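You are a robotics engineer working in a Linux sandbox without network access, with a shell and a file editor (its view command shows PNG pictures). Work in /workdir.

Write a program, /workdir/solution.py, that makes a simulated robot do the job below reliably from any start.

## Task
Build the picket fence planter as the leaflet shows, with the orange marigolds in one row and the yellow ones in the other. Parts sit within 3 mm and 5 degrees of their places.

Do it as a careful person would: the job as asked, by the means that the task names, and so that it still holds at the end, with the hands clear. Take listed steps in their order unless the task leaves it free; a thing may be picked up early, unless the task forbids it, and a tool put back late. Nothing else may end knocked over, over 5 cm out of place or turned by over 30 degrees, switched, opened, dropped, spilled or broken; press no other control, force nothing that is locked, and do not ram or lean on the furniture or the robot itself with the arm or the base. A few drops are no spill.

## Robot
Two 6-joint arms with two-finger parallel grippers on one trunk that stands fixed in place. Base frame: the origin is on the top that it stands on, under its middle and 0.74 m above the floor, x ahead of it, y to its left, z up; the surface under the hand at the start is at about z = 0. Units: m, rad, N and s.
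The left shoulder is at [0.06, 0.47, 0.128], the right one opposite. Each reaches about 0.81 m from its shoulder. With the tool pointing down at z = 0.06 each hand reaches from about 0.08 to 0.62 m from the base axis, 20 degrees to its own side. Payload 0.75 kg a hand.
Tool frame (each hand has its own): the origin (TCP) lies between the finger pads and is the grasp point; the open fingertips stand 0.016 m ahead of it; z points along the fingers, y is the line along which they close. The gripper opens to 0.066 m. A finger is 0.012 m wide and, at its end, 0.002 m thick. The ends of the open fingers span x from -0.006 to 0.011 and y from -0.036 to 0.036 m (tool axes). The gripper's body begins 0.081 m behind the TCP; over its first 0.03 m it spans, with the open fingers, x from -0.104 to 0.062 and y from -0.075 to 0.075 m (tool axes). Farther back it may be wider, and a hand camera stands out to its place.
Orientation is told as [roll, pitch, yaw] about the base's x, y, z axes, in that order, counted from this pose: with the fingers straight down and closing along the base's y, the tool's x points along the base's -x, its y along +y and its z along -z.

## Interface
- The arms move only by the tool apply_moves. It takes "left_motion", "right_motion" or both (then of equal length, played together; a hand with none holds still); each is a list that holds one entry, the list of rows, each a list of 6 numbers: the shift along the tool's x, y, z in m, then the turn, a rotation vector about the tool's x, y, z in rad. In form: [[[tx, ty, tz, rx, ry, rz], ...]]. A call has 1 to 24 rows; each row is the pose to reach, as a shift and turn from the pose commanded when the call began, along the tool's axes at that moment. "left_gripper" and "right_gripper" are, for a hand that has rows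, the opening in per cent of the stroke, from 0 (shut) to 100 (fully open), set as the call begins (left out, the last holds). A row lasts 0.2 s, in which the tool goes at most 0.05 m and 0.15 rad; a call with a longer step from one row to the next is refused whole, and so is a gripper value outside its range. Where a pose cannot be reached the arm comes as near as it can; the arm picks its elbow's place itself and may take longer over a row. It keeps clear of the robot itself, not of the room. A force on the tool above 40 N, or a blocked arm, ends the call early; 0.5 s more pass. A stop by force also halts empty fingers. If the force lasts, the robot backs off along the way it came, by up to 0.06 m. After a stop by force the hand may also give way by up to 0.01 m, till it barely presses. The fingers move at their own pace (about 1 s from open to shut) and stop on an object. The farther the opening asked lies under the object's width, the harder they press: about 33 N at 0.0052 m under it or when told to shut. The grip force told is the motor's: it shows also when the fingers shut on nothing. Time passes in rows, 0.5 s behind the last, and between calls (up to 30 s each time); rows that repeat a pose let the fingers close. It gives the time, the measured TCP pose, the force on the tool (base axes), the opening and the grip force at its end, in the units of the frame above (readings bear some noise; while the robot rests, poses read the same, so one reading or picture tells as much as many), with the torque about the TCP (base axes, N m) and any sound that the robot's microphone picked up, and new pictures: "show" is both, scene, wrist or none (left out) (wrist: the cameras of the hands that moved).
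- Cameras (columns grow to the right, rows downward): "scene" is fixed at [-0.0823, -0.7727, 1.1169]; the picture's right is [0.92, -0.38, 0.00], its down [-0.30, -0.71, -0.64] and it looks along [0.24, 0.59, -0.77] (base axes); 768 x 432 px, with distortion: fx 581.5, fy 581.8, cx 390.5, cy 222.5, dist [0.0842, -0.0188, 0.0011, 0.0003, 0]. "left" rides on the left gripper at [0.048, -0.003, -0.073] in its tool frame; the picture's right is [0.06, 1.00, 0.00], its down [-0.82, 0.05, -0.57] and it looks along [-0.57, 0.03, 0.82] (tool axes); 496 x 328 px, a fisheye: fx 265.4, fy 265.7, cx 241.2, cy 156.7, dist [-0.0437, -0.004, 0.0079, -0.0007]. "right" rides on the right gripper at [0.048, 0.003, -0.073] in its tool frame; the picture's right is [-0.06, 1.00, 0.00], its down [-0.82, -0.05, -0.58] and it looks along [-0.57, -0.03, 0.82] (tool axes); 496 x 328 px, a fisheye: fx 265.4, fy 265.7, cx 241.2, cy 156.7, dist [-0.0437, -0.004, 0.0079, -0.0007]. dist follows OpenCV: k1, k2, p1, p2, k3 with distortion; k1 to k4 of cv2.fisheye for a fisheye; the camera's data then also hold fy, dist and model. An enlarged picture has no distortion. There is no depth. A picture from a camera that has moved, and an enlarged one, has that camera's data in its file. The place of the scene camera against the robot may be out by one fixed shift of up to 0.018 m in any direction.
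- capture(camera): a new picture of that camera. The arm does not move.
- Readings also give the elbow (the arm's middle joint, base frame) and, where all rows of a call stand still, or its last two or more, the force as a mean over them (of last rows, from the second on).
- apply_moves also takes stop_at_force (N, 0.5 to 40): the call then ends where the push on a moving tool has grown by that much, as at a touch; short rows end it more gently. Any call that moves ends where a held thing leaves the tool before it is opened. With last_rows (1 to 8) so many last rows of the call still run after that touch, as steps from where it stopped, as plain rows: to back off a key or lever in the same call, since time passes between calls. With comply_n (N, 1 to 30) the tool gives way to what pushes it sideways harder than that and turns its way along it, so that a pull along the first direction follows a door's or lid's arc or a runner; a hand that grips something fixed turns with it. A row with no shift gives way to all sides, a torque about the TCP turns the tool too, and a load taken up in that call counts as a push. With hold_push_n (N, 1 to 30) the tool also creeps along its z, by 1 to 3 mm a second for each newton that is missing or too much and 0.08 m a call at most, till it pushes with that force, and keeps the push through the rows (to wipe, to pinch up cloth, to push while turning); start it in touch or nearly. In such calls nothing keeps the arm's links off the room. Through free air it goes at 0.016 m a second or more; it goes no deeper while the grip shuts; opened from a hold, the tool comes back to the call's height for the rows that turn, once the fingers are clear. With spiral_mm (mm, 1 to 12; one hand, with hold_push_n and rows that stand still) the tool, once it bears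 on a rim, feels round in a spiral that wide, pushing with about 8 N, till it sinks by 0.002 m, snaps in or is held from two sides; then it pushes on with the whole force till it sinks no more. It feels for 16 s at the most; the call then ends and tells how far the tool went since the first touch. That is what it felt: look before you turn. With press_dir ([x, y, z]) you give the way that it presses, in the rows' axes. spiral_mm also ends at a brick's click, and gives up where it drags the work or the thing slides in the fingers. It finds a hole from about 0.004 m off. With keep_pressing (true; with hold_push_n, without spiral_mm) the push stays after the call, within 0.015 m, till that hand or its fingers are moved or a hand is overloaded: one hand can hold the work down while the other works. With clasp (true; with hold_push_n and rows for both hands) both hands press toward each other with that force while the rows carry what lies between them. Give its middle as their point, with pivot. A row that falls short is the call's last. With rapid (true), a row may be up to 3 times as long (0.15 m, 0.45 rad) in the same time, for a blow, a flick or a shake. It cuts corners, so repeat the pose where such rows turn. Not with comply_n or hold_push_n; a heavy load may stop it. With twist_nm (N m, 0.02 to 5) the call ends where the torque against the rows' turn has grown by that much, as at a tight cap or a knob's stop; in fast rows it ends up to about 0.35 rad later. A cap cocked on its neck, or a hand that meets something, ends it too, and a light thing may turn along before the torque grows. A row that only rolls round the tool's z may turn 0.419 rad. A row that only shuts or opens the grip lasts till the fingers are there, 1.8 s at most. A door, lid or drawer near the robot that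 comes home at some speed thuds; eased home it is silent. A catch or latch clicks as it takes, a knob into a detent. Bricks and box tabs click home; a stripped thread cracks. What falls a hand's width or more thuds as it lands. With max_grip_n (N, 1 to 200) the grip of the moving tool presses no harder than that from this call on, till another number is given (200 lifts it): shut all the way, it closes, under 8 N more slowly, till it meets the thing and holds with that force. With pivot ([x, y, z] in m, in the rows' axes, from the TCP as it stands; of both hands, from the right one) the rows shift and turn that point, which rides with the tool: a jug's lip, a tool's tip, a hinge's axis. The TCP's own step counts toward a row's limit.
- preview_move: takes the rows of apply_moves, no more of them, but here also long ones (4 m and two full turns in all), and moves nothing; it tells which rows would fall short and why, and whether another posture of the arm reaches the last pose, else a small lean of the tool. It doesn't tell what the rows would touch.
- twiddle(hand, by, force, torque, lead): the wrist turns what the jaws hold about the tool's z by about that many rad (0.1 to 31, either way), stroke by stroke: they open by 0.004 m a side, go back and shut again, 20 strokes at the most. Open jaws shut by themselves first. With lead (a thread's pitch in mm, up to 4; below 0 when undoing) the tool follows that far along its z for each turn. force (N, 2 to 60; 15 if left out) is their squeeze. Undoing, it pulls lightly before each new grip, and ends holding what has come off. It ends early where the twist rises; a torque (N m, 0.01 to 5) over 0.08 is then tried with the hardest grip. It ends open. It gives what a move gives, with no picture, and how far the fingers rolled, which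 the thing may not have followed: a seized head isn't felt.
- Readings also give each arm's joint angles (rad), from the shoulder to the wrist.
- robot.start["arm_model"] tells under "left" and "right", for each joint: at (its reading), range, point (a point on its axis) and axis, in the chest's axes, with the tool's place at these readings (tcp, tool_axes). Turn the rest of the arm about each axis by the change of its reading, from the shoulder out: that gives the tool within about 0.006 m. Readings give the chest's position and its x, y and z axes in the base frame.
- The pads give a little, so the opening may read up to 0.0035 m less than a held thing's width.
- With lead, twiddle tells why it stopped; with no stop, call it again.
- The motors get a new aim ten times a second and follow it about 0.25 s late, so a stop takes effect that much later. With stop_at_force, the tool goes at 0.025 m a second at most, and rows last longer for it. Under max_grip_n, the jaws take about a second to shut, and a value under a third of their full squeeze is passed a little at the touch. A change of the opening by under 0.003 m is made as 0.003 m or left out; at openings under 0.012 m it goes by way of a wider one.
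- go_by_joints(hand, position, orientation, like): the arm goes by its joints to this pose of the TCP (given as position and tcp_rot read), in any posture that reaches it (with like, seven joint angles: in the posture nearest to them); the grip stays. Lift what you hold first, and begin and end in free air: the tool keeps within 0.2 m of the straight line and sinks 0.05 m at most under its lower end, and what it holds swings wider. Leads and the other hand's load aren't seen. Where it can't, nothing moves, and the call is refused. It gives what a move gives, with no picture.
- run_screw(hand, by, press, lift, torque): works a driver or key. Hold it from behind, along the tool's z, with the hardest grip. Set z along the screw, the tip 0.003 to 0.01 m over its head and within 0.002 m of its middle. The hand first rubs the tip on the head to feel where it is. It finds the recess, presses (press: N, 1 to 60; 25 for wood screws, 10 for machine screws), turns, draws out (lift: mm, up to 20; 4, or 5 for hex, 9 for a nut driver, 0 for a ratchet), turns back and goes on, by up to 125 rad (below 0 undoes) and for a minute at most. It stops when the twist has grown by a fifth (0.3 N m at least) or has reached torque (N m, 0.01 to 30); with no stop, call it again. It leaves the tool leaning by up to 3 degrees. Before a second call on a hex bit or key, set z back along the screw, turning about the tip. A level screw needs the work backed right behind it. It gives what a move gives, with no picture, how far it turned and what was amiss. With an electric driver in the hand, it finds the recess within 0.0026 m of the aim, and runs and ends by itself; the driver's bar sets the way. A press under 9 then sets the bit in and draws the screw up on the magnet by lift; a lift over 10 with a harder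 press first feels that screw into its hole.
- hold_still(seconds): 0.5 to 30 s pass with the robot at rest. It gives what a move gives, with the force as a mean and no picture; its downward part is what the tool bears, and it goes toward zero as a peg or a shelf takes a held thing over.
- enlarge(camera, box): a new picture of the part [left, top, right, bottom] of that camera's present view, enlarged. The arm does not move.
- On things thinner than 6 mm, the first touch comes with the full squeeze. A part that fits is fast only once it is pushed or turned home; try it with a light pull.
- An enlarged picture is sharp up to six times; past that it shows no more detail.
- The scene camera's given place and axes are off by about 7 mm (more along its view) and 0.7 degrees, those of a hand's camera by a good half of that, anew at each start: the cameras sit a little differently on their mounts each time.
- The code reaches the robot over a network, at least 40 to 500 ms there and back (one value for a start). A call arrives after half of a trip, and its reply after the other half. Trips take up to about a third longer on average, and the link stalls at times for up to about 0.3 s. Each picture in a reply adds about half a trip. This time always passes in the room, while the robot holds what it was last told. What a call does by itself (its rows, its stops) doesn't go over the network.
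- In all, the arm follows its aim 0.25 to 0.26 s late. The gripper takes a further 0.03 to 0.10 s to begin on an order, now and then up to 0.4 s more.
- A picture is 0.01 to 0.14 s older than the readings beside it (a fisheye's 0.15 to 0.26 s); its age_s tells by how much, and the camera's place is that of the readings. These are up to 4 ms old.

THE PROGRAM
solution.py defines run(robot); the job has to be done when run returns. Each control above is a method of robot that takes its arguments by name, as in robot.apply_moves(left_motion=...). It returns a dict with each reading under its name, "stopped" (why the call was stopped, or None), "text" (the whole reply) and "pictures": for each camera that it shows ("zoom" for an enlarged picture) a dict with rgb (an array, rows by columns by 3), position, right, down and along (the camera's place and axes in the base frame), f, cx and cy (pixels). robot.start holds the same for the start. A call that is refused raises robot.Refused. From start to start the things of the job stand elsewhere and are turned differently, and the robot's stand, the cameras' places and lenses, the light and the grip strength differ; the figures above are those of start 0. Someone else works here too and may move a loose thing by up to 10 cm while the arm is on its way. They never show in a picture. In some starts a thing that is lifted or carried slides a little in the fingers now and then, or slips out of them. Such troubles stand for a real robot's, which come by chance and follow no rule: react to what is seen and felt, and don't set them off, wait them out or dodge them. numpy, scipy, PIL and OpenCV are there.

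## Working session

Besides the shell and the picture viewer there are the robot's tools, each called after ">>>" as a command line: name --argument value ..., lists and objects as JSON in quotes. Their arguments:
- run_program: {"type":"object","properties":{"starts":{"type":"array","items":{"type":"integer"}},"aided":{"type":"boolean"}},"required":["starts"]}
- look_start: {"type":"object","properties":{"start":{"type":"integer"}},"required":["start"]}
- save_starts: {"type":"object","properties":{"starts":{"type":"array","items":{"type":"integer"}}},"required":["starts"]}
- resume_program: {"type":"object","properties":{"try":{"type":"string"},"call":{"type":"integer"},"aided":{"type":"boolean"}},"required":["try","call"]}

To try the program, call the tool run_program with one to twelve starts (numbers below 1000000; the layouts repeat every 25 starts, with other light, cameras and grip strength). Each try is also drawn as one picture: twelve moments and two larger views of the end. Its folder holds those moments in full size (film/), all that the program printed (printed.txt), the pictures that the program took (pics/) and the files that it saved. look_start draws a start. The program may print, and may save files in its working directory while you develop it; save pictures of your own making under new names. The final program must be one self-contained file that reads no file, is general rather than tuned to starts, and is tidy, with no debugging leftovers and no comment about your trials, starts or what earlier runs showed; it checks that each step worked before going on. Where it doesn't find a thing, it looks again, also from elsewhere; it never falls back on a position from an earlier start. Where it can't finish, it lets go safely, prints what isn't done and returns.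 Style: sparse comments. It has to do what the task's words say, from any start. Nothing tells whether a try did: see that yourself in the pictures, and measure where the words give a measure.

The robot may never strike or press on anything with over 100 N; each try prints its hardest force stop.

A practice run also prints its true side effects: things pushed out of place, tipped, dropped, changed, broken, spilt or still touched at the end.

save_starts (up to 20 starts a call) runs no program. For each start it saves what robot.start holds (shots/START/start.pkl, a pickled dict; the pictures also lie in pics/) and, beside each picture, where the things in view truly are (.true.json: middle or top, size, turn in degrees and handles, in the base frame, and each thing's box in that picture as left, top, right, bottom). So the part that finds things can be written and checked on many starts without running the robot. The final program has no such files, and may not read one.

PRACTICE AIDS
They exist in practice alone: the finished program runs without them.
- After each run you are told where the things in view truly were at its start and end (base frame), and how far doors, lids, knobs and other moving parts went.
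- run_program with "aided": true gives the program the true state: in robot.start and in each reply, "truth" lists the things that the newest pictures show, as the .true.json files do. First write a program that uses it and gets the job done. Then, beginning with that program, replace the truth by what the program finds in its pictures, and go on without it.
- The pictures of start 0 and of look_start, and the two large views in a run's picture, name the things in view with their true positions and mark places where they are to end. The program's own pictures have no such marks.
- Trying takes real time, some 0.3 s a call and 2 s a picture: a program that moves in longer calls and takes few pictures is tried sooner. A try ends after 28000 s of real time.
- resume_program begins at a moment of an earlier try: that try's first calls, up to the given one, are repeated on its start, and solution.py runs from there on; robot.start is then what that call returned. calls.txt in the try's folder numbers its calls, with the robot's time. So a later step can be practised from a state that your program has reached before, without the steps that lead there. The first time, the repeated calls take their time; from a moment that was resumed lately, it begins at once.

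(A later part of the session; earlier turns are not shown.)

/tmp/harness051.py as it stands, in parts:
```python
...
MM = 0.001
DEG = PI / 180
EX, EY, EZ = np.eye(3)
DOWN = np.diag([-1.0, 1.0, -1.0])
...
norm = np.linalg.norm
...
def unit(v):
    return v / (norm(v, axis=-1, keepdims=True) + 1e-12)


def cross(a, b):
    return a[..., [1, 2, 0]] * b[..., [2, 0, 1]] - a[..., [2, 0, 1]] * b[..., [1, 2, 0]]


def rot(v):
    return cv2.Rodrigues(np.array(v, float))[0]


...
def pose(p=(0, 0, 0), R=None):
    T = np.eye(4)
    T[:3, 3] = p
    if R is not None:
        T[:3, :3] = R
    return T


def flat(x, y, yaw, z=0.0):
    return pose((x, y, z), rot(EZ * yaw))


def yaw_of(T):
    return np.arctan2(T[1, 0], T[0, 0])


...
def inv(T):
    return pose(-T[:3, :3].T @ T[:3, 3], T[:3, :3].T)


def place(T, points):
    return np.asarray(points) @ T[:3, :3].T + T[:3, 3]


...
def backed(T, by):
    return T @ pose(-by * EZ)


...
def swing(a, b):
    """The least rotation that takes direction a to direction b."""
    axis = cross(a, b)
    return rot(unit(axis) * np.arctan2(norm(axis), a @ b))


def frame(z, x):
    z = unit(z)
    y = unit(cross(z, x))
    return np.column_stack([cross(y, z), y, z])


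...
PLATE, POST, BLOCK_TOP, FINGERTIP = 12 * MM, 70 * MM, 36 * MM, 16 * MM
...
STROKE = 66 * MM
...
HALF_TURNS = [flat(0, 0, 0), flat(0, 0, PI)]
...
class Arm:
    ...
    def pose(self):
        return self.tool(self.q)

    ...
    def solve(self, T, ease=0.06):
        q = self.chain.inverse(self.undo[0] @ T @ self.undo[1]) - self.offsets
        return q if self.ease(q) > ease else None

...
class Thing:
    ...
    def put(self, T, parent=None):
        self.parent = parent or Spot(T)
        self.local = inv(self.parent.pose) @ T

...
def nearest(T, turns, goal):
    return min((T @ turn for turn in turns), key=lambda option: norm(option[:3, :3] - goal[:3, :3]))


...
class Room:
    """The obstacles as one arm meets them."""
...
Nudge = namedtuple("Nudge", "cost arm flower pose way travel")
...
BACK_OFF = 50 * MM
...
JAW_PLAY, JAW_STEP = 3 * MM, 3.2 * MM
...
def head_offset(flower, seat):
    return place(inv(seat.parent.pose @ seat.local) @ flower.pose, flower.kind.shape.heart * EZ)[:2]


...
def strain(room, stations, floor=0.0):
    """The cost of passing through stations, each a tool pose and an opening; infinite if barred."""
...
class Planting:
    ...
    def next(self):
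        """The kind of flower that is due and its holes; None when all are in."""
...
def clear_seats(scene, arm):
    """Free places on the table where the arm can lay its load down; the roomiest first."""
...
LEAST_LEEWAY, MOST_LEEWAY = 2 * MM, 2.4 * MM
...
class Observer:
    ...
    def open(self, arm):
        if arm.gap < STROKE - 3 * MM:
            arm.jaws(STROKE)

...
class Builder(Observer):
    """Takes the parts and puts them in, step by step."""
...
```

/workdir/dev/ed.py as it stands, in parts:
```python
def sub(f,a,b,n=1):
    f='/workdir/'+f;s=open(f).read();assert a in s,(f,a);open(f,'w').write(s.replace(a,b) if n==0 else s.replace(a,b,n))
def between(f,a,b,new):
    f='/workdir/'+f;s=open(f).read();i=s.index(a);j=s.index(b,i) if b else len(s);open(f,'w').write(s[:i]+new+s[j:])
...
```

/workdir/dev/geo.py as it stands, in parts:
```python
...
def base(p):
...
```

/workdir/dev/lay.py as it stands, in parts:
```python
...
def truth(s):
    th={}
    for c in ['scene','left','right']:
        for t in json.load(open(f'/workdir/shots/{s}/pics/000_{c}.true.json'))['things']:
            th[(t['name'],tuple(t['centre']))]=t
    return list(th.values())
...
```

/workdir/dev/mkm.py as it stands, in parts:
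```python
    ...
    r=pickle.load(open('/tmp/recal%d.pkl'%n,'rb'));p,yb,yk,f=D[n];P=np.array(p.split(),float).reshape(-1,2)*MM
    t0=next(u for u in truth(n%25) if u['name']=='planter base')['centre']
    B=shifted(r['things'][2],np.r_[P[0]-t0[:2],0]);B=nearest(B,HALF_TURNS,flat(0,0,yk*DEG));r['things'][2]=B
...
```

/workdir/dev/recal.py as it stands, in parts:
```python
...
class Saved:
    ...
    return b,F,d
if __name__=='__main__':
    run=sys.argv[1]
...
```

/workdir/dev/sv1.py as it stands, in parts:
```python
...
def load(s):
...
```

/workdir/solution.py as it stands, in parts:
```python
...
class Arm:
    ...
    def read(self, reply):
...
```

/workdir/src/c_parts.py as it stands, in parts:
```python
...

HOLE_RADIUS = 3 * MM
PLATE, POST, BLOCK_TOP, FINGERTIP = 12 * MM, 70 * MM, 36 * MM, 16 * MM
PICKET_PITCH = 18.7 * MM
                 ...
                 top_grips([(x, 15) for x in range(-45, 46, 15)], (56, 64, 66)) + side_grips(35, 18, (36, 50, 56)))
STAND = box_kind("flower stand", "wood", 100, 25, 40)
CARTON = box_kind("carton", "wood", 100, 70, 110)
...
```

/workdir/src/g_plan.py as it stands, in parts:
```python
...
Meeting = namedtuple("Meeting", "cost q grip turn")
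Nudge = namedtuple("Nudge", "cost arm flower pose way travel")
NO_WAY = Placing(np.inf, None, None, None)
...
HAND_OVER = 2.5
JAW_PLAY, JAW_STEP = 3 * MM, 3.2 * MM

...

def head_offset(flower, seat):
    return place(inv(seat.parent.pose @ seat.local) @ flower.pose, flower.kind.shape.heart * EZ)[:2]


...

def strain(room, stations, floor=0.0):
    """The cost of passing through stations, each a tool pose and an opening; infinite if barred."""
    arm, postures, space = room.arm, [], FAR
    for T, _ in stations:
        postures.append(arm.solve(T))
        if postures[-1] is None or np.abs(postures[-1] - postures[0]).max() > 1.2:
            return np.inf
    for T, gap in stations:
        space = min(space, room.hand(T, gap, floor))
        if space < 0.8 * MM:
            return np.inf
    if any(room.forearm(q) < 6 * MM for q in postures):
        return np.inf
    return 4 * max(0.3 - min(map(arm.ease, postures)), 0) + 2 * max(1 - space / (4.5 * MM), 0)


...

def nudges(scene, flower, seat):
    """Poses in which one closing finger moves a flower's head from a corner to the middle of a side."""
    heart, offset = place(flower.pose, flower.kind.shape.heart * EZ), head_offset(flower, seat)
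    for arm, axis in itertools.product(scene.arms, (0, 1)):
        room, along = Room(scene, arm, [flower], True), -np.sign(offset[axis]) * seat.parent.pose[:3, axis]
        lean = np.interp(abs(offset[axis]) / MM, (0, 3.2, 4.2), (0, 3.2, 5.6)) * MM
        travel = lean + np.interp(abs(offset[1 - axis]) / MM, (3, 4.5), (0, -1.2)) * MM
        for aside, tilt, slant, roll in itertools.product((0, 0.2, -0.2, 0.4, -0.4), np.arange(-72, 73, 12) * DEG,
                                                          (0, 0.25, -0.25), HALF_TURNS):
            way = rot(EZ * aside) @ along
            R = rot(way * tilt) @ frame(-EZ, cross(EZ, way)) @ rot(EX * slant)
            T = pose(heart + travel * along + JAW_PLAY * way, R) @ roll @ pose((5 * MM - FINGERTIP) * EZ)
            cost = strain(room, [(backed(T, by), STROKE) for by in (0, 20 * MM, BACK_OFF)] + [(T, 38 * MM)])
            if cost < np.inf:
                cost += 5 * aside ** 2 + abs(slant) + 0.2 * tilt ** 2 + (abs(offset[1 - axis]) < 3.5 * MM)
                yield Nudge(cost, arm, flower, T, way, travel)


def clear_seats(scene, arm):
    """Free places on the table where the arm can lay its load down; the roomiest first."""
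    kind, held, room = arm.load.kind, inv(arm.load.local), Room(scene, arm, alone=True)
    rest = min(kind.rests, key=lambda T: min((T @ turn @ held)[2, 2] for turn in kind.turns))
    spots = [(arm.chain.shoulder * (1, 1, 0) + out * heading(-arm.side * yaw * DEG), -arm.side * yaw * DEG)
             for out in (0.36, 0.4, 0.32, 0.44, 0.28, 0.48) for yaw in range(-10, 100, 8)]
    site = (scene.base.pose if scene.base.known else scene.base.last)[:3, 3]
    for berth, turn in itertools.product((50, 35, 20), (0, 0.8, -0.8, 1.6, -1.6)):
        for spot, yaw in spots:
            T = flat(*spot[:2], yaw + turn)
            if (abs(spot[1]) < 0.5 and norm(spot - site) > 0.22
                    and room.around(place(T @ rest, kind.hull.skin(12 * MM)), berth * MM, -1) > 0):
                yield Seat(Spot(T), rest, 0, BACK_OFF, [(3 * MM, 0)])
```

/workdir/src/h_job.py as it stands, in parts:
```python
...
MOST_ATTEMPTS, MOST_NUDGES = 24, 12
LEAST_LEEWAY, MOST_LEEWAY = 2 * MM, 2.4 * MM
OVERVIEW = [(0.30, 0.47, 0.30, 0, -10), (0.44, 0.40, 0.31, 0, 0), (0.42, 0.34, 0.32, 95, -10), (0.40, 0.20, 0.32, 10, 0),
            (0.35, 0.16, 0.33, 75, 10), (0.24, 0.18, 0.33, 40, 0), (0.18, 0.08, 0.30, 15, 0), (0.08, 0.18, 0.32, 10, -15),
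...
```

```bash
cd /workdir && diff -r src old/src14 && cat dev/ed.py && cat dev/hooks.py | cut -c1-220 && ls dev/x*.py && grep -n "def shifted" -A4 src/a_geom.py; grep -n "def backed" -A4 src/a_geom.py; grep -n "def frame" -A6 src/a_geom.py; sed -n 20,58p src/e_scene.py; ls shots | tr '\n' ' '
```

```text
def sub(f,a,b,n=1):
    f='/workdir/'+f;s=open(f).read();assert a in s,(f,a);open(f,'w').write(s.replace(a,b) if n==0 else s.replace(a,b,n))
def between(f,a,b,new):
    f='/workdir/'+f;s=open(f).read();i=s.index(a);j=s.index(b,i) if b else len(s);open(f,'w').write(s[:i]+new+s[j:])
A,B,C,D,E,F,G,H,K='src/a_geom.py src/b_vision.py src/c_parts.py src/d_arm.py src/e_scene.py src/f_motion.py src/g_plan.py src/h_job.py dev/hooks.py'.split()


# ================================================================ development hooks
import pickle, time, traceback, sys
np.set_printoptions(precision=2, suppress=True, linewidth=200)
_LOG = open('dbg.txt', 'w'); _S = dict(t=0, n=0, pic=0, b=None)
def dbg(*a):
    print('%4.0f c%d' % (_S['t'], _S['n']), *a, file=_LOG, flush=True)
class Rec:
    def __init__(s, robot):
        s.r = robot; s.start = robot.start; s.Refused = robot.Refused; s.f = open('log.pkl', 'wb'); s.put('start', {}, robot.start)
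    def put(s, n, k, r):
        r = dict(r); r.pop('text', None); r['pictures'] = {c: {a: b for a, b in p.items() if a != 'rgb'} for c, p in r.get('pictures', {}).items()}
        pickle.dump((n, k, r), s.f); s.f.flush()
    def __getattr__(s, n):
        def f(**k):
            r = getattr(s.r, n)(**k); _S['n'] += 1; _S['t'] = r.get('t', _S['t'])
            snd = [l for l in r.get('text', '').splitlines() if any(w in l.lower() for w in ('sound', 'heard', 'leant', 'out of reach', 'touch', 'slip', 'slid'))]
            if snd or r.get('stopped'): dbg('!!', r.get('stopped'), snd)
            s.put(n, k, r); return r
        return f
def _draw(s, items):
    im = np.ascontiguousarray(s.view.smooth[..., ::-1].astype(np.uint8))
    for k, (sh, T) in enumerate(items):
        for p in edge_frames(s, sh, T)[0]:
            cv2.circle(im, tuple(int(round(c)) for c in p * 16), 8, [(0, 0, 255), (0, 255, 255)][k % 2], -1, cv2.LINE_AA, 4)
    return im
_NAMES = {k.shape: k.name for k in globals().values() if isinstance(k, Kind)}
_fit = fit_edges
def fit_edges(sights, shape, guess, spread, reach=6 * MM, *kw):
    f = _fit(sights, shape, guess, spread, reach, *kw); who = sys._getframe(1).f_code.co_name; tag = ''
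    _S.setdefault('fits', []).append(f)
    if who == 'landmark' and not reach:
        if f.share < .5: tag = _save(sights, shape, f.pose)
        dbg('  mark', _NAMES.get(shape, '?'), 'sh %.2f n %d' % (f.share, f.count), (untwist(inv(_S['g']) @ f.pose) * 1000).round(1), tag)
    if who == 'find_fingers': dbg('  fingers %.2f' % f.share)
    _S['g'] = guess
    return f
def _save(sights, shape, T):
    _S['pic'] += 1; tag = 'fit%03d.jpg' % _S['pic']; ims = [_draw(s, [(shape, T)]) for s in sights]
    cv2.imwrite(tag, np.hstack([np.pad(i, ((0, 496 - min(496, i.shape[0])), (0, 0), (0, 0)))[:496] for i in ims])); return tag
_RF = open('refits.pkl', 'wb'); _vi = View.__init__
def _v(s, *a): _vi(s, *a); s.id = _S['n']
View.__init__ = _v
_refit = Observer.refit
def refit(s, part, sights, *a, **k):
    pickle.dump(dict(n=_S['n'], who=sys._getframe(1).f_code.co_name, kind=part.kind.name, pose=part.pose, a=a, k=k, S=[(x.view.id, x.view.cast, x.camera, [(b.planes, T, g) for b, T, g in x.blockers]) for x in sights]), _
    _S['fits'] = []; r = _refit(s, part, sights, *a, **k); F = _S['fits']; b = next(f for f in F if f.pose is _S['g'])
    dbg('  ' + sys._getframe(1).f_code.co_name, part.kind.name, 'OK' if r is not None else 'BAD', 'sh %.2f n %d last %.2f/%d tries %d' % (b.share, b.count, F[-1].share, F[-1].count, len(F) - 1), (untwist(inv(part.pose) @
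    return r
Observer.refit = refit
def _spy(cls, name, before=None, after=None):
    old = getattr(cls, name)
    def new(*a, **k):
        if before: dbg(name, before(*a, **k))
        t = time.process_time(); r = old(*a, **k)
        if after: dbg(name, '->', after(r, *a), 'cpu %.1f' % (time.process_time() - t))
        return r
    new.__name__ = name; setattr(cls, name, new)
def _g(g): return 'tip%s z%s x%s w%.0f' % ((place(g.pose, FINGERTIP * EZ) * 1000).round(), g.pose[:3, 2].round(2), g.pose[:3, 0].round(1), g.width * 1000)
_spy(Planner, 'pick', after=lambda r, *a: r and '%s %s cost %.2f %s at %s' % (r.arm.name, r.part.kind.name, r.cost, _g(r.grip), (r.part.pose[:3, 3] * 1000).round()))
_spy(Builder, 'insert', before=lambda s, a, p: '%s cost %.2f stop %.0f at %s' % (a.name, p.cost, p.stop * 1000, (p.local[:3, 3] * 1000).round()))
_spy(Builder, 'hand_over', before=lambda s, a, m: '%s cost %.2f %s' % (a.name, m.cost, _g(m.grip)))
_spy(Observer, 'check', after=lambda r, s, w, p, *a: 'SEATED ' + (p[0][0].kind.name if len(p) == 1 else 'ALL'))
_spy(Builder, 'set_down', after=lambda r, *a: '')
_spy(Observer, 'search', before=lambda s: [t.kind.name for t in s.scene.things if not t.known])
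_spy(Arm, 'jaws', after=lambda r, a, *x: '%s gap %.1f' % (a.name, a.gap * 1000))
def _f(r, s, t, *x): return '%s sh %s %s' % (t.kind.name, np.sort([f.share for f in _S.pop('fits', [])[-12:]])[::-1][:3], ((t.pose[:3, 3] * 1000).round(), t.pose[:3, 2]) if t.known else None)
def _c0(f):
    def g(*a): _S['fits'] = []; return f(*a)
    return g
for _n in ('find', 'find_fallen'): setattr(Survey, _n, _c0(getattr(Survey, _n))); _spy(Survey, _n, after=_f)
Survey.find_flowers = _c0(Survey.find_flowers); _spy(Survey, 'find_flowers', after=lambda r, *a: np.array([f.share for f in _S['fits']]))
_steer = Arm.steer
def steer(a, T, *x, **k):
    _steer(a, T, *x, **k); P = place(a.load.local, [(0, 0, 0)]) if a.load else [FINGERTIP * EZ]
    dbg('     steer', sys._getframe(1).f_code.co_name, 'z %.1f' % (place(T, P)[0, 2] * 1000), (a.miss(T, P)[0] * 1000).round(1), (a.trim * 1000).round(), (a.windup[1:3] * 1000).round(), (a.friction[:, 1:3].T.ravel() * 10
Arm.steer = steer
_tr = Trouble.__init__
def _ti(s, *a):
    dbg('TROUBLE', *a, [f.name for f in traceback.extract_stack()[-6:-1] if f.name not in ('new', 'steer')]); _tr(s, *a)
    if _S['b']: dump(_S['b'].scene, 'tr%d.pkl' % _S['n'])
Trouble.__init__ = _ti
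def dump(sc, name):
    pickle.dump(dict(arms=[(a.errors, a.eye) for a in sc.arms], things=[t.pose if t.known else None for t in sc.things], q=[(a.q, a.gap, a.load and sc.things.index(a.load), a.grip and tuple(a.grip)) for a in sc.arms]), o
_cal = Builder.calibrate
def _c(s):
    _S['b'] = s; _cal(s); dump(s.scene, 'state.pkl')
    dbg('trust', np.sort(s.scene.adjust())[:12], len(s.scene.marks))
    for a in s.scene.arms: dbg(a.name, (a.errors * 1000).round(1))
    if MODE == 'survey': raise KeyboardInterrupt
Builder.calibrate = _c
_run = run
def run(robot):
    try: _run(Rec(robot))
    except KeyboardInterrupt: pass
    except Exception: dbg(traceback.format_exc()); print(traceback.format_exc()[-600:])
    if _S['b']: dump(_S['b'].scene, 'end.pkl')
    dbg('cpu', time.process_time())
dev/x1.py
dev/x2.py
dev/x3.py
dev/x9.py
93:def shifted(T, by):
94-    return pose(T[:3, 3] + by, T[:3, :3])
95-
96-
97-def backed(T, by):
97:def backed(T, by):
98-    return T @ pose(-by * EZ)
99-
100-
101-def blend(A, B, s):
111:def frame(z, x):
112-    z = unit(z)
113-    y = unit(cross(z, x))
114-    return np.column_stack([cross(y, z), y, z])
115-
116-
117-class Chain:
class Thing:
    """A thing at a spot, in a hand or on another thing."""

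    def __init__(self, kind, parent=None, local=None):
        self.kind, self.parent, self.local = kind, parent, local
        self.last, self.tried = None, []

    @property
    def known(self):
        return self.parent is not None and getattr(self.parent, "known", True)

    @property
    def pose(self):
        return self.parent.pose @ self.local

    def put(self, T, parent=None):
        self.parent = parent or Spot(T)
        self.local = inv(self.parent.pose) @ T

    def forget(self):
        if self.known:
            self.last = self.pose
        self.parent = None

    def reluctance(self, arm, grip):
        """An extra cost for the arms and grips that were tried on it before."""
        return sum(0.3 + 0.5 * (old is grip) for who, old in self.tried if who is arm)

    def strayed(self, T):
        """How far it would have to have moved to be at this pose."""
        return norm(place(T - self.pose, self.kind.hull.corners), axis=1).max()

    def points(self, step=12 * MM):
        return place(self.pose, self.kind.hull.skin(step))

    def features(self):
        return place(self.pose, self.kind.hull.features)


0 1 10 100 101 102 103 104 105 106 107 108 109 11 110 111 112 113 114 115 116 117 118 119 12 13 14 15 16 17 18 184 19 190 191 192 193 194 195 196 197 198 199 2 20 200 201 202 203 204 205 206 207 208 209 21 210 211 212 213 214 215 216 217 218 219 22 220 221 222 223 224 23 24 3 4 5 6 7 8 9 
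```

```bash
cd /workdir/dev && python - <<'E'
from ed import *
sub(C,'HOLE_RADIUS = 3 * MM\n','HOLE_RADIUS, HOLE_PLAY = 3 * MM, 0.9 * MM\n')
between(G,'def head_offset(','def strain(','''def centred(block, base):
    return nearest(base.pose @ pose(PLATE * EZ), HALF_TURNS, block.pose)


''')
between(G,'def nudges(','def clear_seats(','''class Lean:
    """How a flower leans in its square hole, in the block's axes."""

    def __init__(self, scene, flower, seat):
        self.scene, self.flower, self.hole = scene, flower, scene.block.pose @ seat.local
        heart = flower.kind.shape.heart
        self.shift = (inv(centred(scene.block, scene.base) @ seat.local) @ self.hole)[:2, 3]
        self.full = HOLE_PLAY * (2 * heart / BLOCK_TOP - 1)
        self.lever = (flower.kind.hull.middle[2] - BLOCK_TOP) / (heart - BLOCK_TOP)
        seen = place(inv(self.hole) @ flower.pose, heart * EZ)[:2] / self.full
        self.head = self.full * np.sign(seen) * np.interp(np.abs(seen), (0, 0.6, 0.78), (0, 0.6, 1))
        self.miss = self.miss_with(self.head)

    def miss_with(self, head):
        """How far the flower's middle is from its hole, or from that hole's place in a centred block."""
        middle = self.lever * head + (1 - self.lever) * HOLE_PLAY * np.sign(head)
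        return max(norm(middle), norm(middle + self.shift))

    def aim(self, axis):
        """Where to push the head along an axis; it stays short of upright only while it rests on the other wall."""
        short, over = self.head.copy(), self.head.copy()
        short[axis], over[axis] = -self.shift[axis], -0.42 * self.full * np.sign(self.head[axis])
        return short if abs(self.head[1 - axis]) > 0.8 * self.full and self.miss_with(short) < LEAST_LEEWAY else over

    def nudges(self, others):
        """Poses in which one closing finger pushes the head nearer to its place; the other heads give way a little."""
        scene, heart = self.scene, place(self.flower.pose, self.flower.kind.shape.heart * EZ)
        coming = [(lean.flower.kind.hull, lean.hole) for lean in others if lean is not self]
        for arm, axis in itertools.product(scene.arms, (0, 1)):
            aim, room = self.aim(axis), Room(scene, arm, scene.flowers, True, coming)
            push, left = self.hole[:3, :2] @ (aim - self.head), self.miss_with(aim)
            if left > self.miss - 0.1 * MM or norm(push) < 2 * MM:
                continue
            for aside, tilt, slant, depth, roll in itertools.product(
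                    (0, 0.2, -0.2, 0.4, -0.4), np.arange(-72, 73, 12) * DEG, (0, 0.2, -0.2, 0.4, -0.4), (5, 0), HALF_TURNS):
                way = rot(EZ * aside) @ unit(push)
                R = rot(way * tilt) @ frame(-EZ, cross(EZ, way)) @ rot(EX * slant)
                T = pose(heart + push + JAW_PLAY * way, R) @ roll @ pose((depth * MM - FINGERTIP) * EZ)
                cost = strain(room, [(T, 42 * MM)] + [(backed(T, by), STROKE) for by in (0, 20 * MM, BACK_OFF)])
                if cost < np.inf:
                    cost += 5 * aside ** 2 + abs(slant) + 0.2 * tilt ** 2 - 0.1 * depth + 4 * (left > LEAST_LEEWAY)
                    yield Nudge(cost, arm, self.flower, T, way, norm(push) - OVERRUN, (axis, aside, round(tilt / DEG), slant, depth))


''')
sub(G,'"cost arm flower pose way travel"','"cost arm flower pose way travel note"')
sub(G,'JAW_PLAY, JAW_STEP = 3 * MM, 3.2 * MM','JAW_PLAY, JAW_STEP, OVERRUN = 2 * MM, 3.2 * MM, 1.1 * MM\nLEAST_LEEWAY, MOST_LEEWAY = 2.85 * MM, 3 * MM')
sub(H,'LEAST_LEEWAY, MOST_LEEWAY = 2 * MM, 2.4 * MM\n','')
E
cat > nf.py <<'E'
"""Offline reachability of the nudges."""
from recal import *
np.set_printoptions(precision=1)
def scene(n,swap,R):
    b=Builder(Saved(n));sc=b.scene;T=truth(n%25);st=iter(sc.stands)
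    for u in T:
        t={'planter base':sc.base,'leaflet':sc.leaflet,'long panel holder':sc.holders[0],'short panel holder':sc.holders[1]}.get(u['name']) or (next(st) if u['name']=='flower stand' else None)
        if t: t.put(flat(*u['centre'][:2],u['yaw']*DEG)@pose(-t.kind.hull.middle*(1,1,0)))
    if not sc.leaflet.known: print('no leaflet');return None,None
    for t,s in zip([sc.block,*sc.panels],[s for k,ss in b.steps for s in ss]): t.put(sc.base.pose@s.local,sc.base)
    for a in sc.arms: a.q=a.solve(pose((.3,a.side*.47,.28),DOWN))
    P=[]
    for f in sc.flowers:
        k,ss=b.planting.next();f.put(sc.block.pose@ss[0].local,sc.block);P.append((f,ss[0]))
    return b,P
def setlean(sc,f,s,h):
    ax=unit(np.r_[h,f.kind.shape.heart-.018]);f.put(sc.block.pose@s.local@pose(.018*(EZ-ax),swing(EZ,ax)),sc.block)
if __name__=='__main__':
  BL=[pickle.load(open(f,'rb'))[2][[0,1,5]]*MM for f in sorted(glob.glob('/tmp/ef*.pkl'))]
  for n in map(int,sys.argv[1:]):
    R=np.random.default_rng(n);b,P=scene(n,0,R)
    if not b: continue
    sc=b.scene;t0=time.time()
    for trial in range(2):
        sc.block.put(sc.base.pose@flat(*BL[R.integers(len(BL))],PLATE),sc.base);o=[]
        for f,s in P: setlean(sc,f,s,R.choice((-1,1),2)*Lean(sc,f,s).full)
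        for k in range(14):
            L=[Lean(sc,*p) for p in P]
            for l in L:
                ng=min(l.nudges(L),key=lambda n:n.cost,default=None) if l.miss>LEAST_LEEWAY else None
                if ng: break
            if not ng: break
            i=L.index(l);setlean(sc,*P[i],l.aim(ng.note[0]));o.append('%s%d%s%.1f%s'%('OY'[i>2],i,'xy'[ng.note[0]],ng.cost,ng.note[1:] if ng.cost>1 else ''))
        print(n,'yaw %.0f'%(yaw_of(sc.base.pose)/DEG),'OK ' if max(l.miss for l in L)<3*MM else 'BAD',np.array([l.miss for l in L])/MM,' '.join(o).replace(', ',','),'%.0fs'%(time.time()-t0),flush=True)
E
(timeout 560 python nf.py 0 1 2 3 4 5 6 7 8 9 10 11 12 > /tmp/n1.txt 2>&1 & timeout 560 python nf.py 13 14 15 16 17 18 19 20 21 22 23 24 > /tmp/n2.txt 2>&1; wait); cat /tmp/n1.txt /tmp/n2.txt
```

```text
0 yaw -86 BAD [2.8 3.3 2.8 2.8 2.6 2.6] O0y-0.5 O1y3.5(0,0,0,5) O2x0.2 Y3y-0.5 30s
0 yaw -86 OK  [2.  2.7 2.7 2.6 2.8 2.6] O0y3.5(0,0,0,5) O0x0.4 O1x2.3(-0.4,0,0,0) O2x-0.1 Y4y2.3(-0.2,-48,0.4,0) 55s
no leaflet
no leaflet
no leaflet
no leaflet
5 yaw -77 BAD [2.  3.2 2.7 2.6 2.8 2.6] O0y3.5(0,0,0,5) O0x0.5 O1y3.5(0,0,0,5) O2x-0.1 21s
5 yaw -77 BAD [2.  3.5 2.7 2.7 2.8 2.5] O0y3.5(0,0,0,5) O0x-0.1 O1y3.5(0,0,0,5) O2x0.2 Y3y-0.5 Y5x-0.1 53s
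no leaflet
no leaflet
no leaflet
no leaflet
no leaflet
no leaflet
no leaflet
13 yaw -90 OK  [2.  2.7 2.7 2.6 2.6 2.7] O0y3.5(0,0,0,5) O0x0.4 O1x2.4(0.4,0,0,0) O2x-0.1 Y5x0.6 20s
13 yaw -90 OK  [2.7 2.7 2.7 2.7 2.6 2.1] O0x0.2 O1x2.3(-0.4,0,0,0) O2y-0.5 Y3y-0.4 Y5x0.3 49s
no leaflet
no leaflet
no leaflet
no leaflet
no leaflet
no leaflet
no leaflet
no leaflet
no leaflet
no leaflet
24 yaw 134 OK  [2.7 2.7 2.7 2.6 2.  2.6] O0y-0.5 O1y-0.5 O2y-0.5 Y4y-0.5 26s
24 yaw 134 OK  [2.7 2.7 2.7 2.7 2.6 2.7] O0y-0.5 O1x2.3(-0.4,0,0,0) O2y-0.5 41s
```

```bash
cd /workdir/dev && python - <<'E'
from ed import *
sub(G,'''(0, 0.2, -0.2, 0.4, -0.4), np.arange(-72, 73, 12) * DEG, (0, 0.2, -0.2, 0.4, -0.4), (5, 0), HALF_TURNS):
''','''(0, 0.2, -0.2, 0.4, -0.4, 0.55, -0.55), np.arange(-72, 73, 12) * DEG, (0, 0.2, -0.2, 0.4, -0.4), (5, 1, -2), HALF_TURNS):
''')
between(G,'            for aside, tilt, slant, depth, roll in','def clear_seats(','''            least = np.inf
            for (cost, aside, tilt, slant, depth), roll in itertools.product(self.STANCES, HALF_TURNS):
                if cost > least:
                    break
                way = rot(EZ * aside) @ unit(push)
                R = rot(way * tilt) @ frame(-EZ, cross(EZ, way)) @ rot(EX * slant)
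                T = pose(heart + push + JAW_PLAY * way, R) @ roll @ pose((depth * MM - FINGERTIP) * EZ)
                cost += strain(room, [(backed(T, by), STROKE) for by in (0, 20 * MM, BACK_OFF)] + [(T, 42 * MM)])
                if cost < least:
                    least = cost
                    yield Nudge(cost + 4 * (left > LEAST_LEEWAY), arm, self.flower, T, way, way @ push - OVERRUN, (axis, aside, round(tilt / DEG), slant, depth))


''')
sub(G,'''in the block's axes."""

''','''in the block's axes."""
    STANCES = sorted((5 * aside ** 2 + 0.2 * tilt ** 2 + abs(slant) + 0.02 * (5 - depth) ** 2, aside, tilt, slant, depth)
                     for aside in (0, 0.2, -0.2, 0.4, -0.4, 0.55, -0.55) for tilt in np.arange(-72, 73, 12) * DEG
                     for slant in (0, 0.2, -0.2, 0.4, -0.4) for depth in (5, 1, -2))

''')
s=open('nf.py').read()
i=s.index("    b=Builder(Saved(n))");j=s.index("    for t,s in zip([sc.block")
s=s[:i]+'''    b=Builder(Saved(n));sc=b.scene
    d=[f for f in sorted(glob.glob('/workdir/runs/0[2-9]*/state.pkl')) if int(f.split('start')[1].split('/')[0])%25==n%25][-1]
    for t,T in zip(sc.things,pickle.load(open(d,'rb'))['things']):
        if T is not None and t not in sc.flowers: t.put(T)
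'''+s[j:]
open('nf.py','w').write(s)
E
(timeout 570 python nf.py 0 1 2 3 4 5 6 7 8 9 10 11 12 > /tmp/n1.txt 2>&1 & timeout 570 python nf.py 13 14 15 16 17 18 19 20 21 22 23 24 > /tmp/n2.txt 2>&1; wait); cat /tmp/n1.txt /tmp/n2.txt | sed 's/(0,0,0,5)//g'
```

```text
0 yaw -86 OK  [2.7 2.  2.  2.4 2.6 2.6] O0y0.0 O1y4.0 O1x2.1(0.55,-12,0,1) O2y4.0 O2x0.4 Y3y0.1 9s
0 yaw -86 OK  [2.7 2.7 2.7 2.6 2.6 2.6] O0x0.4 O1x1.7(-0.55,0,0.2,5) O2x0.7 Y4y3.7(0.55,48,0.4,1) 18s
1 yaw 44 OK  [2.7 2.8 2.7 2.6 2.2 2.2] O0y0.0 O1y0.0 O2y0.0 Y4x2.6(0.55,-24,0.2,1) Y5x1.0 9s
1 yaw 44 OK  [2.7 2.  2.7 2.4 2.4 2. ] O0y0.0 O1y4.0(0,12,0,5) O1x2.6(0.55,0,0.2,5) O2y0.0 Y3y0.4 Y4x2.6(-0.55,24,0.2,1) Y5x0.6 20s
2 yaw -49 OK  [2.  2.  2.7 2.6 2.6 2.6] O0y4.2(0,0,-0.2,5) O0x0.4 O1y4.1(0,-36,0,5) O1x2.5(0.55,12,0,5) O2y0.0 Y3x0.4 7s
2 yaw -49 OK  [2.  2.  2.7 2.6 2.7 2.8] O0y4.2(0,0,-0.2,5) O0x1.0 O1y4.1(0,-36,0,5) O1x2.5(-0.55,-12,0,5) O2y0.0 Y5y0.1 13s
3 yaw -89 OK  [2.8 2.7 2.7 2.8 2.6 2.8] O0y0.0 O1y0.0 O2x0.6 Y3y0.1 4s
3 yaw -89 OK  [2.7 2.7 2.  2.  2.7 2.6] O0x0.4 O1y0.0 O2y4.0(0,-24,0,5) O2x1.0 Y3y0.0 9s
4 yaw -86 OK  [2.8 2.8 2.8 2.7 2.8 2.6] O0x0.7 O1x1.9(-0.55,0,0.2,5) O2x0.7 Y4x0.4 3s
4 yaw -86 OK  [2.7 2.  2.7 2.8 2.6 2.1] O0x0.7 O1y4.0 O1x2.1(0.55,-12,0,1) O2y0.0 Y5x2.6(0.55,-24,0.2,1) 13s
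5 yaw -77 OK  [2.  2.  2.7 2.6 2.8 2.6] O0y4.0 O0x0.9 O1y4.0 O1x2.1(-0.55,12,0,1) O2x0.4 7s
5 yaw -77 OK  [2.  2.  2.7 2.7 2.8 2.5] O0y4.0 O0x0.4 O1y4.0 O1x2.1(0.55,0,0,1) O2x0.7 Y3y0.0 Y5x0.4 20s
6 yaw 7 OK  [2.  2.7 2.8 2.6 2.7 2.1] O0y4.0 O0x0.4 O1y0.0 O2y0.0 Y4y4.2(0.55,48,0.4,-2) Y5x0.6 8s
6 yaw 7 OK  [2.  2.7 2.7 2.4 2.7 2.5] O0y4.0 O0x0.4 O1x2.0(-0.55,-12,0,1) O2y0.0 Y3y1.9(0.4,-36,-0.4,5) Y5x0.6 17s
7 yaw 57 OK  [2.8 2.8 2.8 2.  2.  2.6] O0y0.0 O1y0.0 O2y0.1 Y3y0.3 Y4y3.3(-0.55,-48,0.4,1) 10s
7 yaw 57 OK  [2.7 2.8 2.8 2.6 2.6 2.6] O0y0.0 O1y0.0 O2y0.0 14s
8 yaw -25 OK  [2.7 2.  2.7 2.1 2.7 2.6] O0y0.1 O1y4.0(0,-24,0,5) O1x3.1(-0.55,-24,-0.2,1) O2y0.0 Y3x1.0 Y4x2.6(0.55,-24,0.2,1) 11s
8 yaw -25 OK  [2.8 2.8 2.7 2.1 2.1 2.6] O0y0.1 O1y0.0 O2x0.4 Y3x0.7 Y4x2.6(0.55,-24,0.2,1) 22s
9 yaw -90 OK  [2.7 2.  2.7 2.6 2.6 2.6] O0y0.0 O1y4.0(0,-24,0,5) O1x2.5(0.55,12,0,5) O2y0.0 6s
9 yaw -90 OK  [2.  2.7 2.  2.7 2.  2. ] O0y4.0 O0x0.9 O1y0.0 O2y4.0(0,-12,0,5) O2x0.4 Y3y0.1 Y4x2.6(0.55,-24,0.2,1) Y5x0.7 23s
10 yaw -25 OK  [2.  2.7 2.7 2.6 2.2 2.5] O0y4.0(0,-24,0,5) O0x1.0 O1y0.0 O2x0.4 Y4x2.6(0.55,-24,0.2,1) Y5x0.4 12s
10 yaw -25 OK  [2.8 2.8 2.7 2.1 2.1 2.6] O0x0.7 O1x2.0(-0.55,12,0.2,5) O2y0.0 Y3x1.0 Y4x2.6(-0.55,24,0.2,1) 21s
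11 yaw -90 OK  [2.  2.  2.7 2.7 2.6 2.5] O0y4.0(0,-12,0,5) O0x0.4 O1y4.0(0,-12,0,5) O1x2.6(-0.55,0,0.2,5) O2y0.0 Y5x1.0 10s
11 yaw -90 OK  [2.7 2.7 2.7 2.1 2.6 2.6] O0y0.0 O1y0.0 O2y0.0 Y3y0.1 15s
12 yaw -90 OK  [2.7 2.7 2.7 2.6 2.6 2.6] O0y0.0 O1x2.0(0.55,-12,0.2,1) O2y0.0 3s
12 yaw -90 OK  [2.  2.7 2.7 2.4 2.6 2.8] O0y4.0 O0x0.9 O1y0.0 O2y0.0 Y3y0.1 7s
13 yaw -90 OK  [2.  2.7 2.7 2.6 2.6 2.7] O0y4.0 O0x0.9 O1x2.0(0.55,-12,0.2,1) O2x0.4 Y5x1.0 7s
13 yaw -90 OK  [2.7 2.7 2.7 2.7 2.6 2.1] O0x0.7 O1x2.0(-0.55,-12,0,1) O2y0.0 Y3y0.1 Y5x0.7 15s
14 yaw 27 OK  [2.  2.7 2.7 2.6 2.6 2.6] O0y4.0 O0x0.4 O1y0.0 O2x1.1(-0.2,48,-0.4,1) 4s
14 yaw 27 OK  [2.7 2.7 2.7 2.6 2.6 2.8] O0x0.6 O1y0.0 O2y0.0 7s
15 yaw -3 OK  [2.  2.7 2.7 2.1 2.1 2.6] O0y4.0 O0x0.4 O1x1.7(0.55,0,0.2,5) O2y0.0 Y3y1.2(0.4,0,-0.4,5) Y4x2.8(-0.55,12,0.4,1) 8s
15 yaw -3 OK  [2.8 2.  2.7 2.6 2.6 2.6] O0y0.0 O1y4.0 O1x2.1(-0.55,0,0,1) O2y0.0 13s
16 yaw -83 OK  [2.8 2.7 2.8 2.1 2.7 2.8] O0x0.7 O1y0.0 O2y0.0 Y3y0.0 Y4x0.8 Y5x2.5(-0.55,24,0.4,1) 12s
16 yaw -83 OK  [2.8 2.7 2.7 2.6 2.6 2. ] O0y0.0 O1x2.0(0.55,-12,0.2,1) O2y0.0 Y4x1.3(0,-12,-0.4,1) Y5x2.6(0.55,-24,0.2,1) 24s
17 yaw 46 OK  [2.  2.7 2.8 2.7 2.8 2.6] O0y4.0(0,-12,0,5) O0x0.4 O1y0.0 O2x0.7 2s
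17 yaw 46 OK  [2.7 2.7 2.  2.7 2.1 2.6] O0y0.0 O1x2.3(0.55,-24,0.4,1) O2y4.0(0,-24,0,5) O2x0.5 Y4x2.6(0.55,-24,0.2,1) Y5x1.0 12s
18 yaw -6 OK  [2.7 2.  2.7 2.1 2.5 2. ] O0y0.0 O1y4.0(0,12,0,5) O1x2.1(0.55,-12,0,1) O2y0.0 Y3y1.5(0.4,12,0.4,1) Y4x2.7(-0.55,24,0.4,5) Y5x0.4 13s
18 yaw -6 OK  [2.7 2.  2.7 2.1 2.6 2.6] O0x0.4 O1y4.0(0,-12,0,5) O1x2.5(-0.55,-12,0,5) O2y0.0 Y3y1.2(0.4,-12,-0.4,5) 21s
19 yaw -36 OK  [2.7 2.  2.7 2.7 2.7 2.6] O0y0.1 O1y4.1(0,-36,0,5) O1x2.5(-0.55,-12,0,5) O2y0.0 4s
19 yaw -36 OK  [2.7 2.  2.7 2.6 2.3 2.5] O0y0.1 O1y4.1(0,-36,0,5) O1x2.5(-0.55,-12,0,5) O2y0.0 Y4y0.1 Y5x0.7 12s
20 yaw 86 OK  [2.7 2.7 2.7 2.6 2.6 2.6] O0y0.0 O1y0.0 O2y0.0 2s
20 yaw 86 OK  [2.7 2.7 2.  2.6 2.1 2.4] O0x0.4 O1x1.7(-0.55,0,0.2,5) O2y4.0(0,12,0,5) O2x0.9 Y4y3.3(-0.55,-48,0.4,1) Y5x0.6 19s
21 yaw -1 OK  [2.7 2.7 2.7 2.8 2.6 2.6] O0y0.1 O1y0.1 O2y0.0 Y3y0.0 4s
21 yaw -1 OK  [2.7 2.7 2.7 2.8 2.6 2.6] O0y0.1 O1y0.1 O2y0.0 7s
22 yaw 80 OK  [2.7 2.7 2.7 2.6 2.6 2.7] O0x0.6 O1x2.2(-0.55,12,-0.2,1) O2x0.5 Y4y3.6(-0.55,-48,0.4,1) 10s
22 yaw 80 OK  [2.7 2.  2.7 2.6 2.7 2. ] O0x0.7 O1y4.0(0,-12,0,5) O1x2.1(0.55,-12,0,1) O2x0.4 Y5x1.0 21s
23 yaw -1 OK  [2.7 2.8 2.7 2.7 2.6 2.4] O0y0.1 O1y0.1 O2y0.0 Y5x0.9 6s
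23 yaw -1 OK  [2.8 2.7 2.8 2.6 2.7 2.8] O0y0.1 O1y0.0 O2x0.4 8s
24 yaw -45 OK  [2.  2.8 2.7 2.  2.6 2.3] O0y4.0 O0x0.4 O1x1.7(0.55,0,0.2,5) O2y0.0 Y3y0.1 Y5x1.0 6s
24 yaw -45 OK  [2.8 2.  2.7 2.6 2.  2.6] O0y0.0 O1y4.0 O1x2.1(0.55,-12,0,1) O2y0.0 Y4x2.6(0.55,-24,0.2,1) Y5x1.0 19s
```

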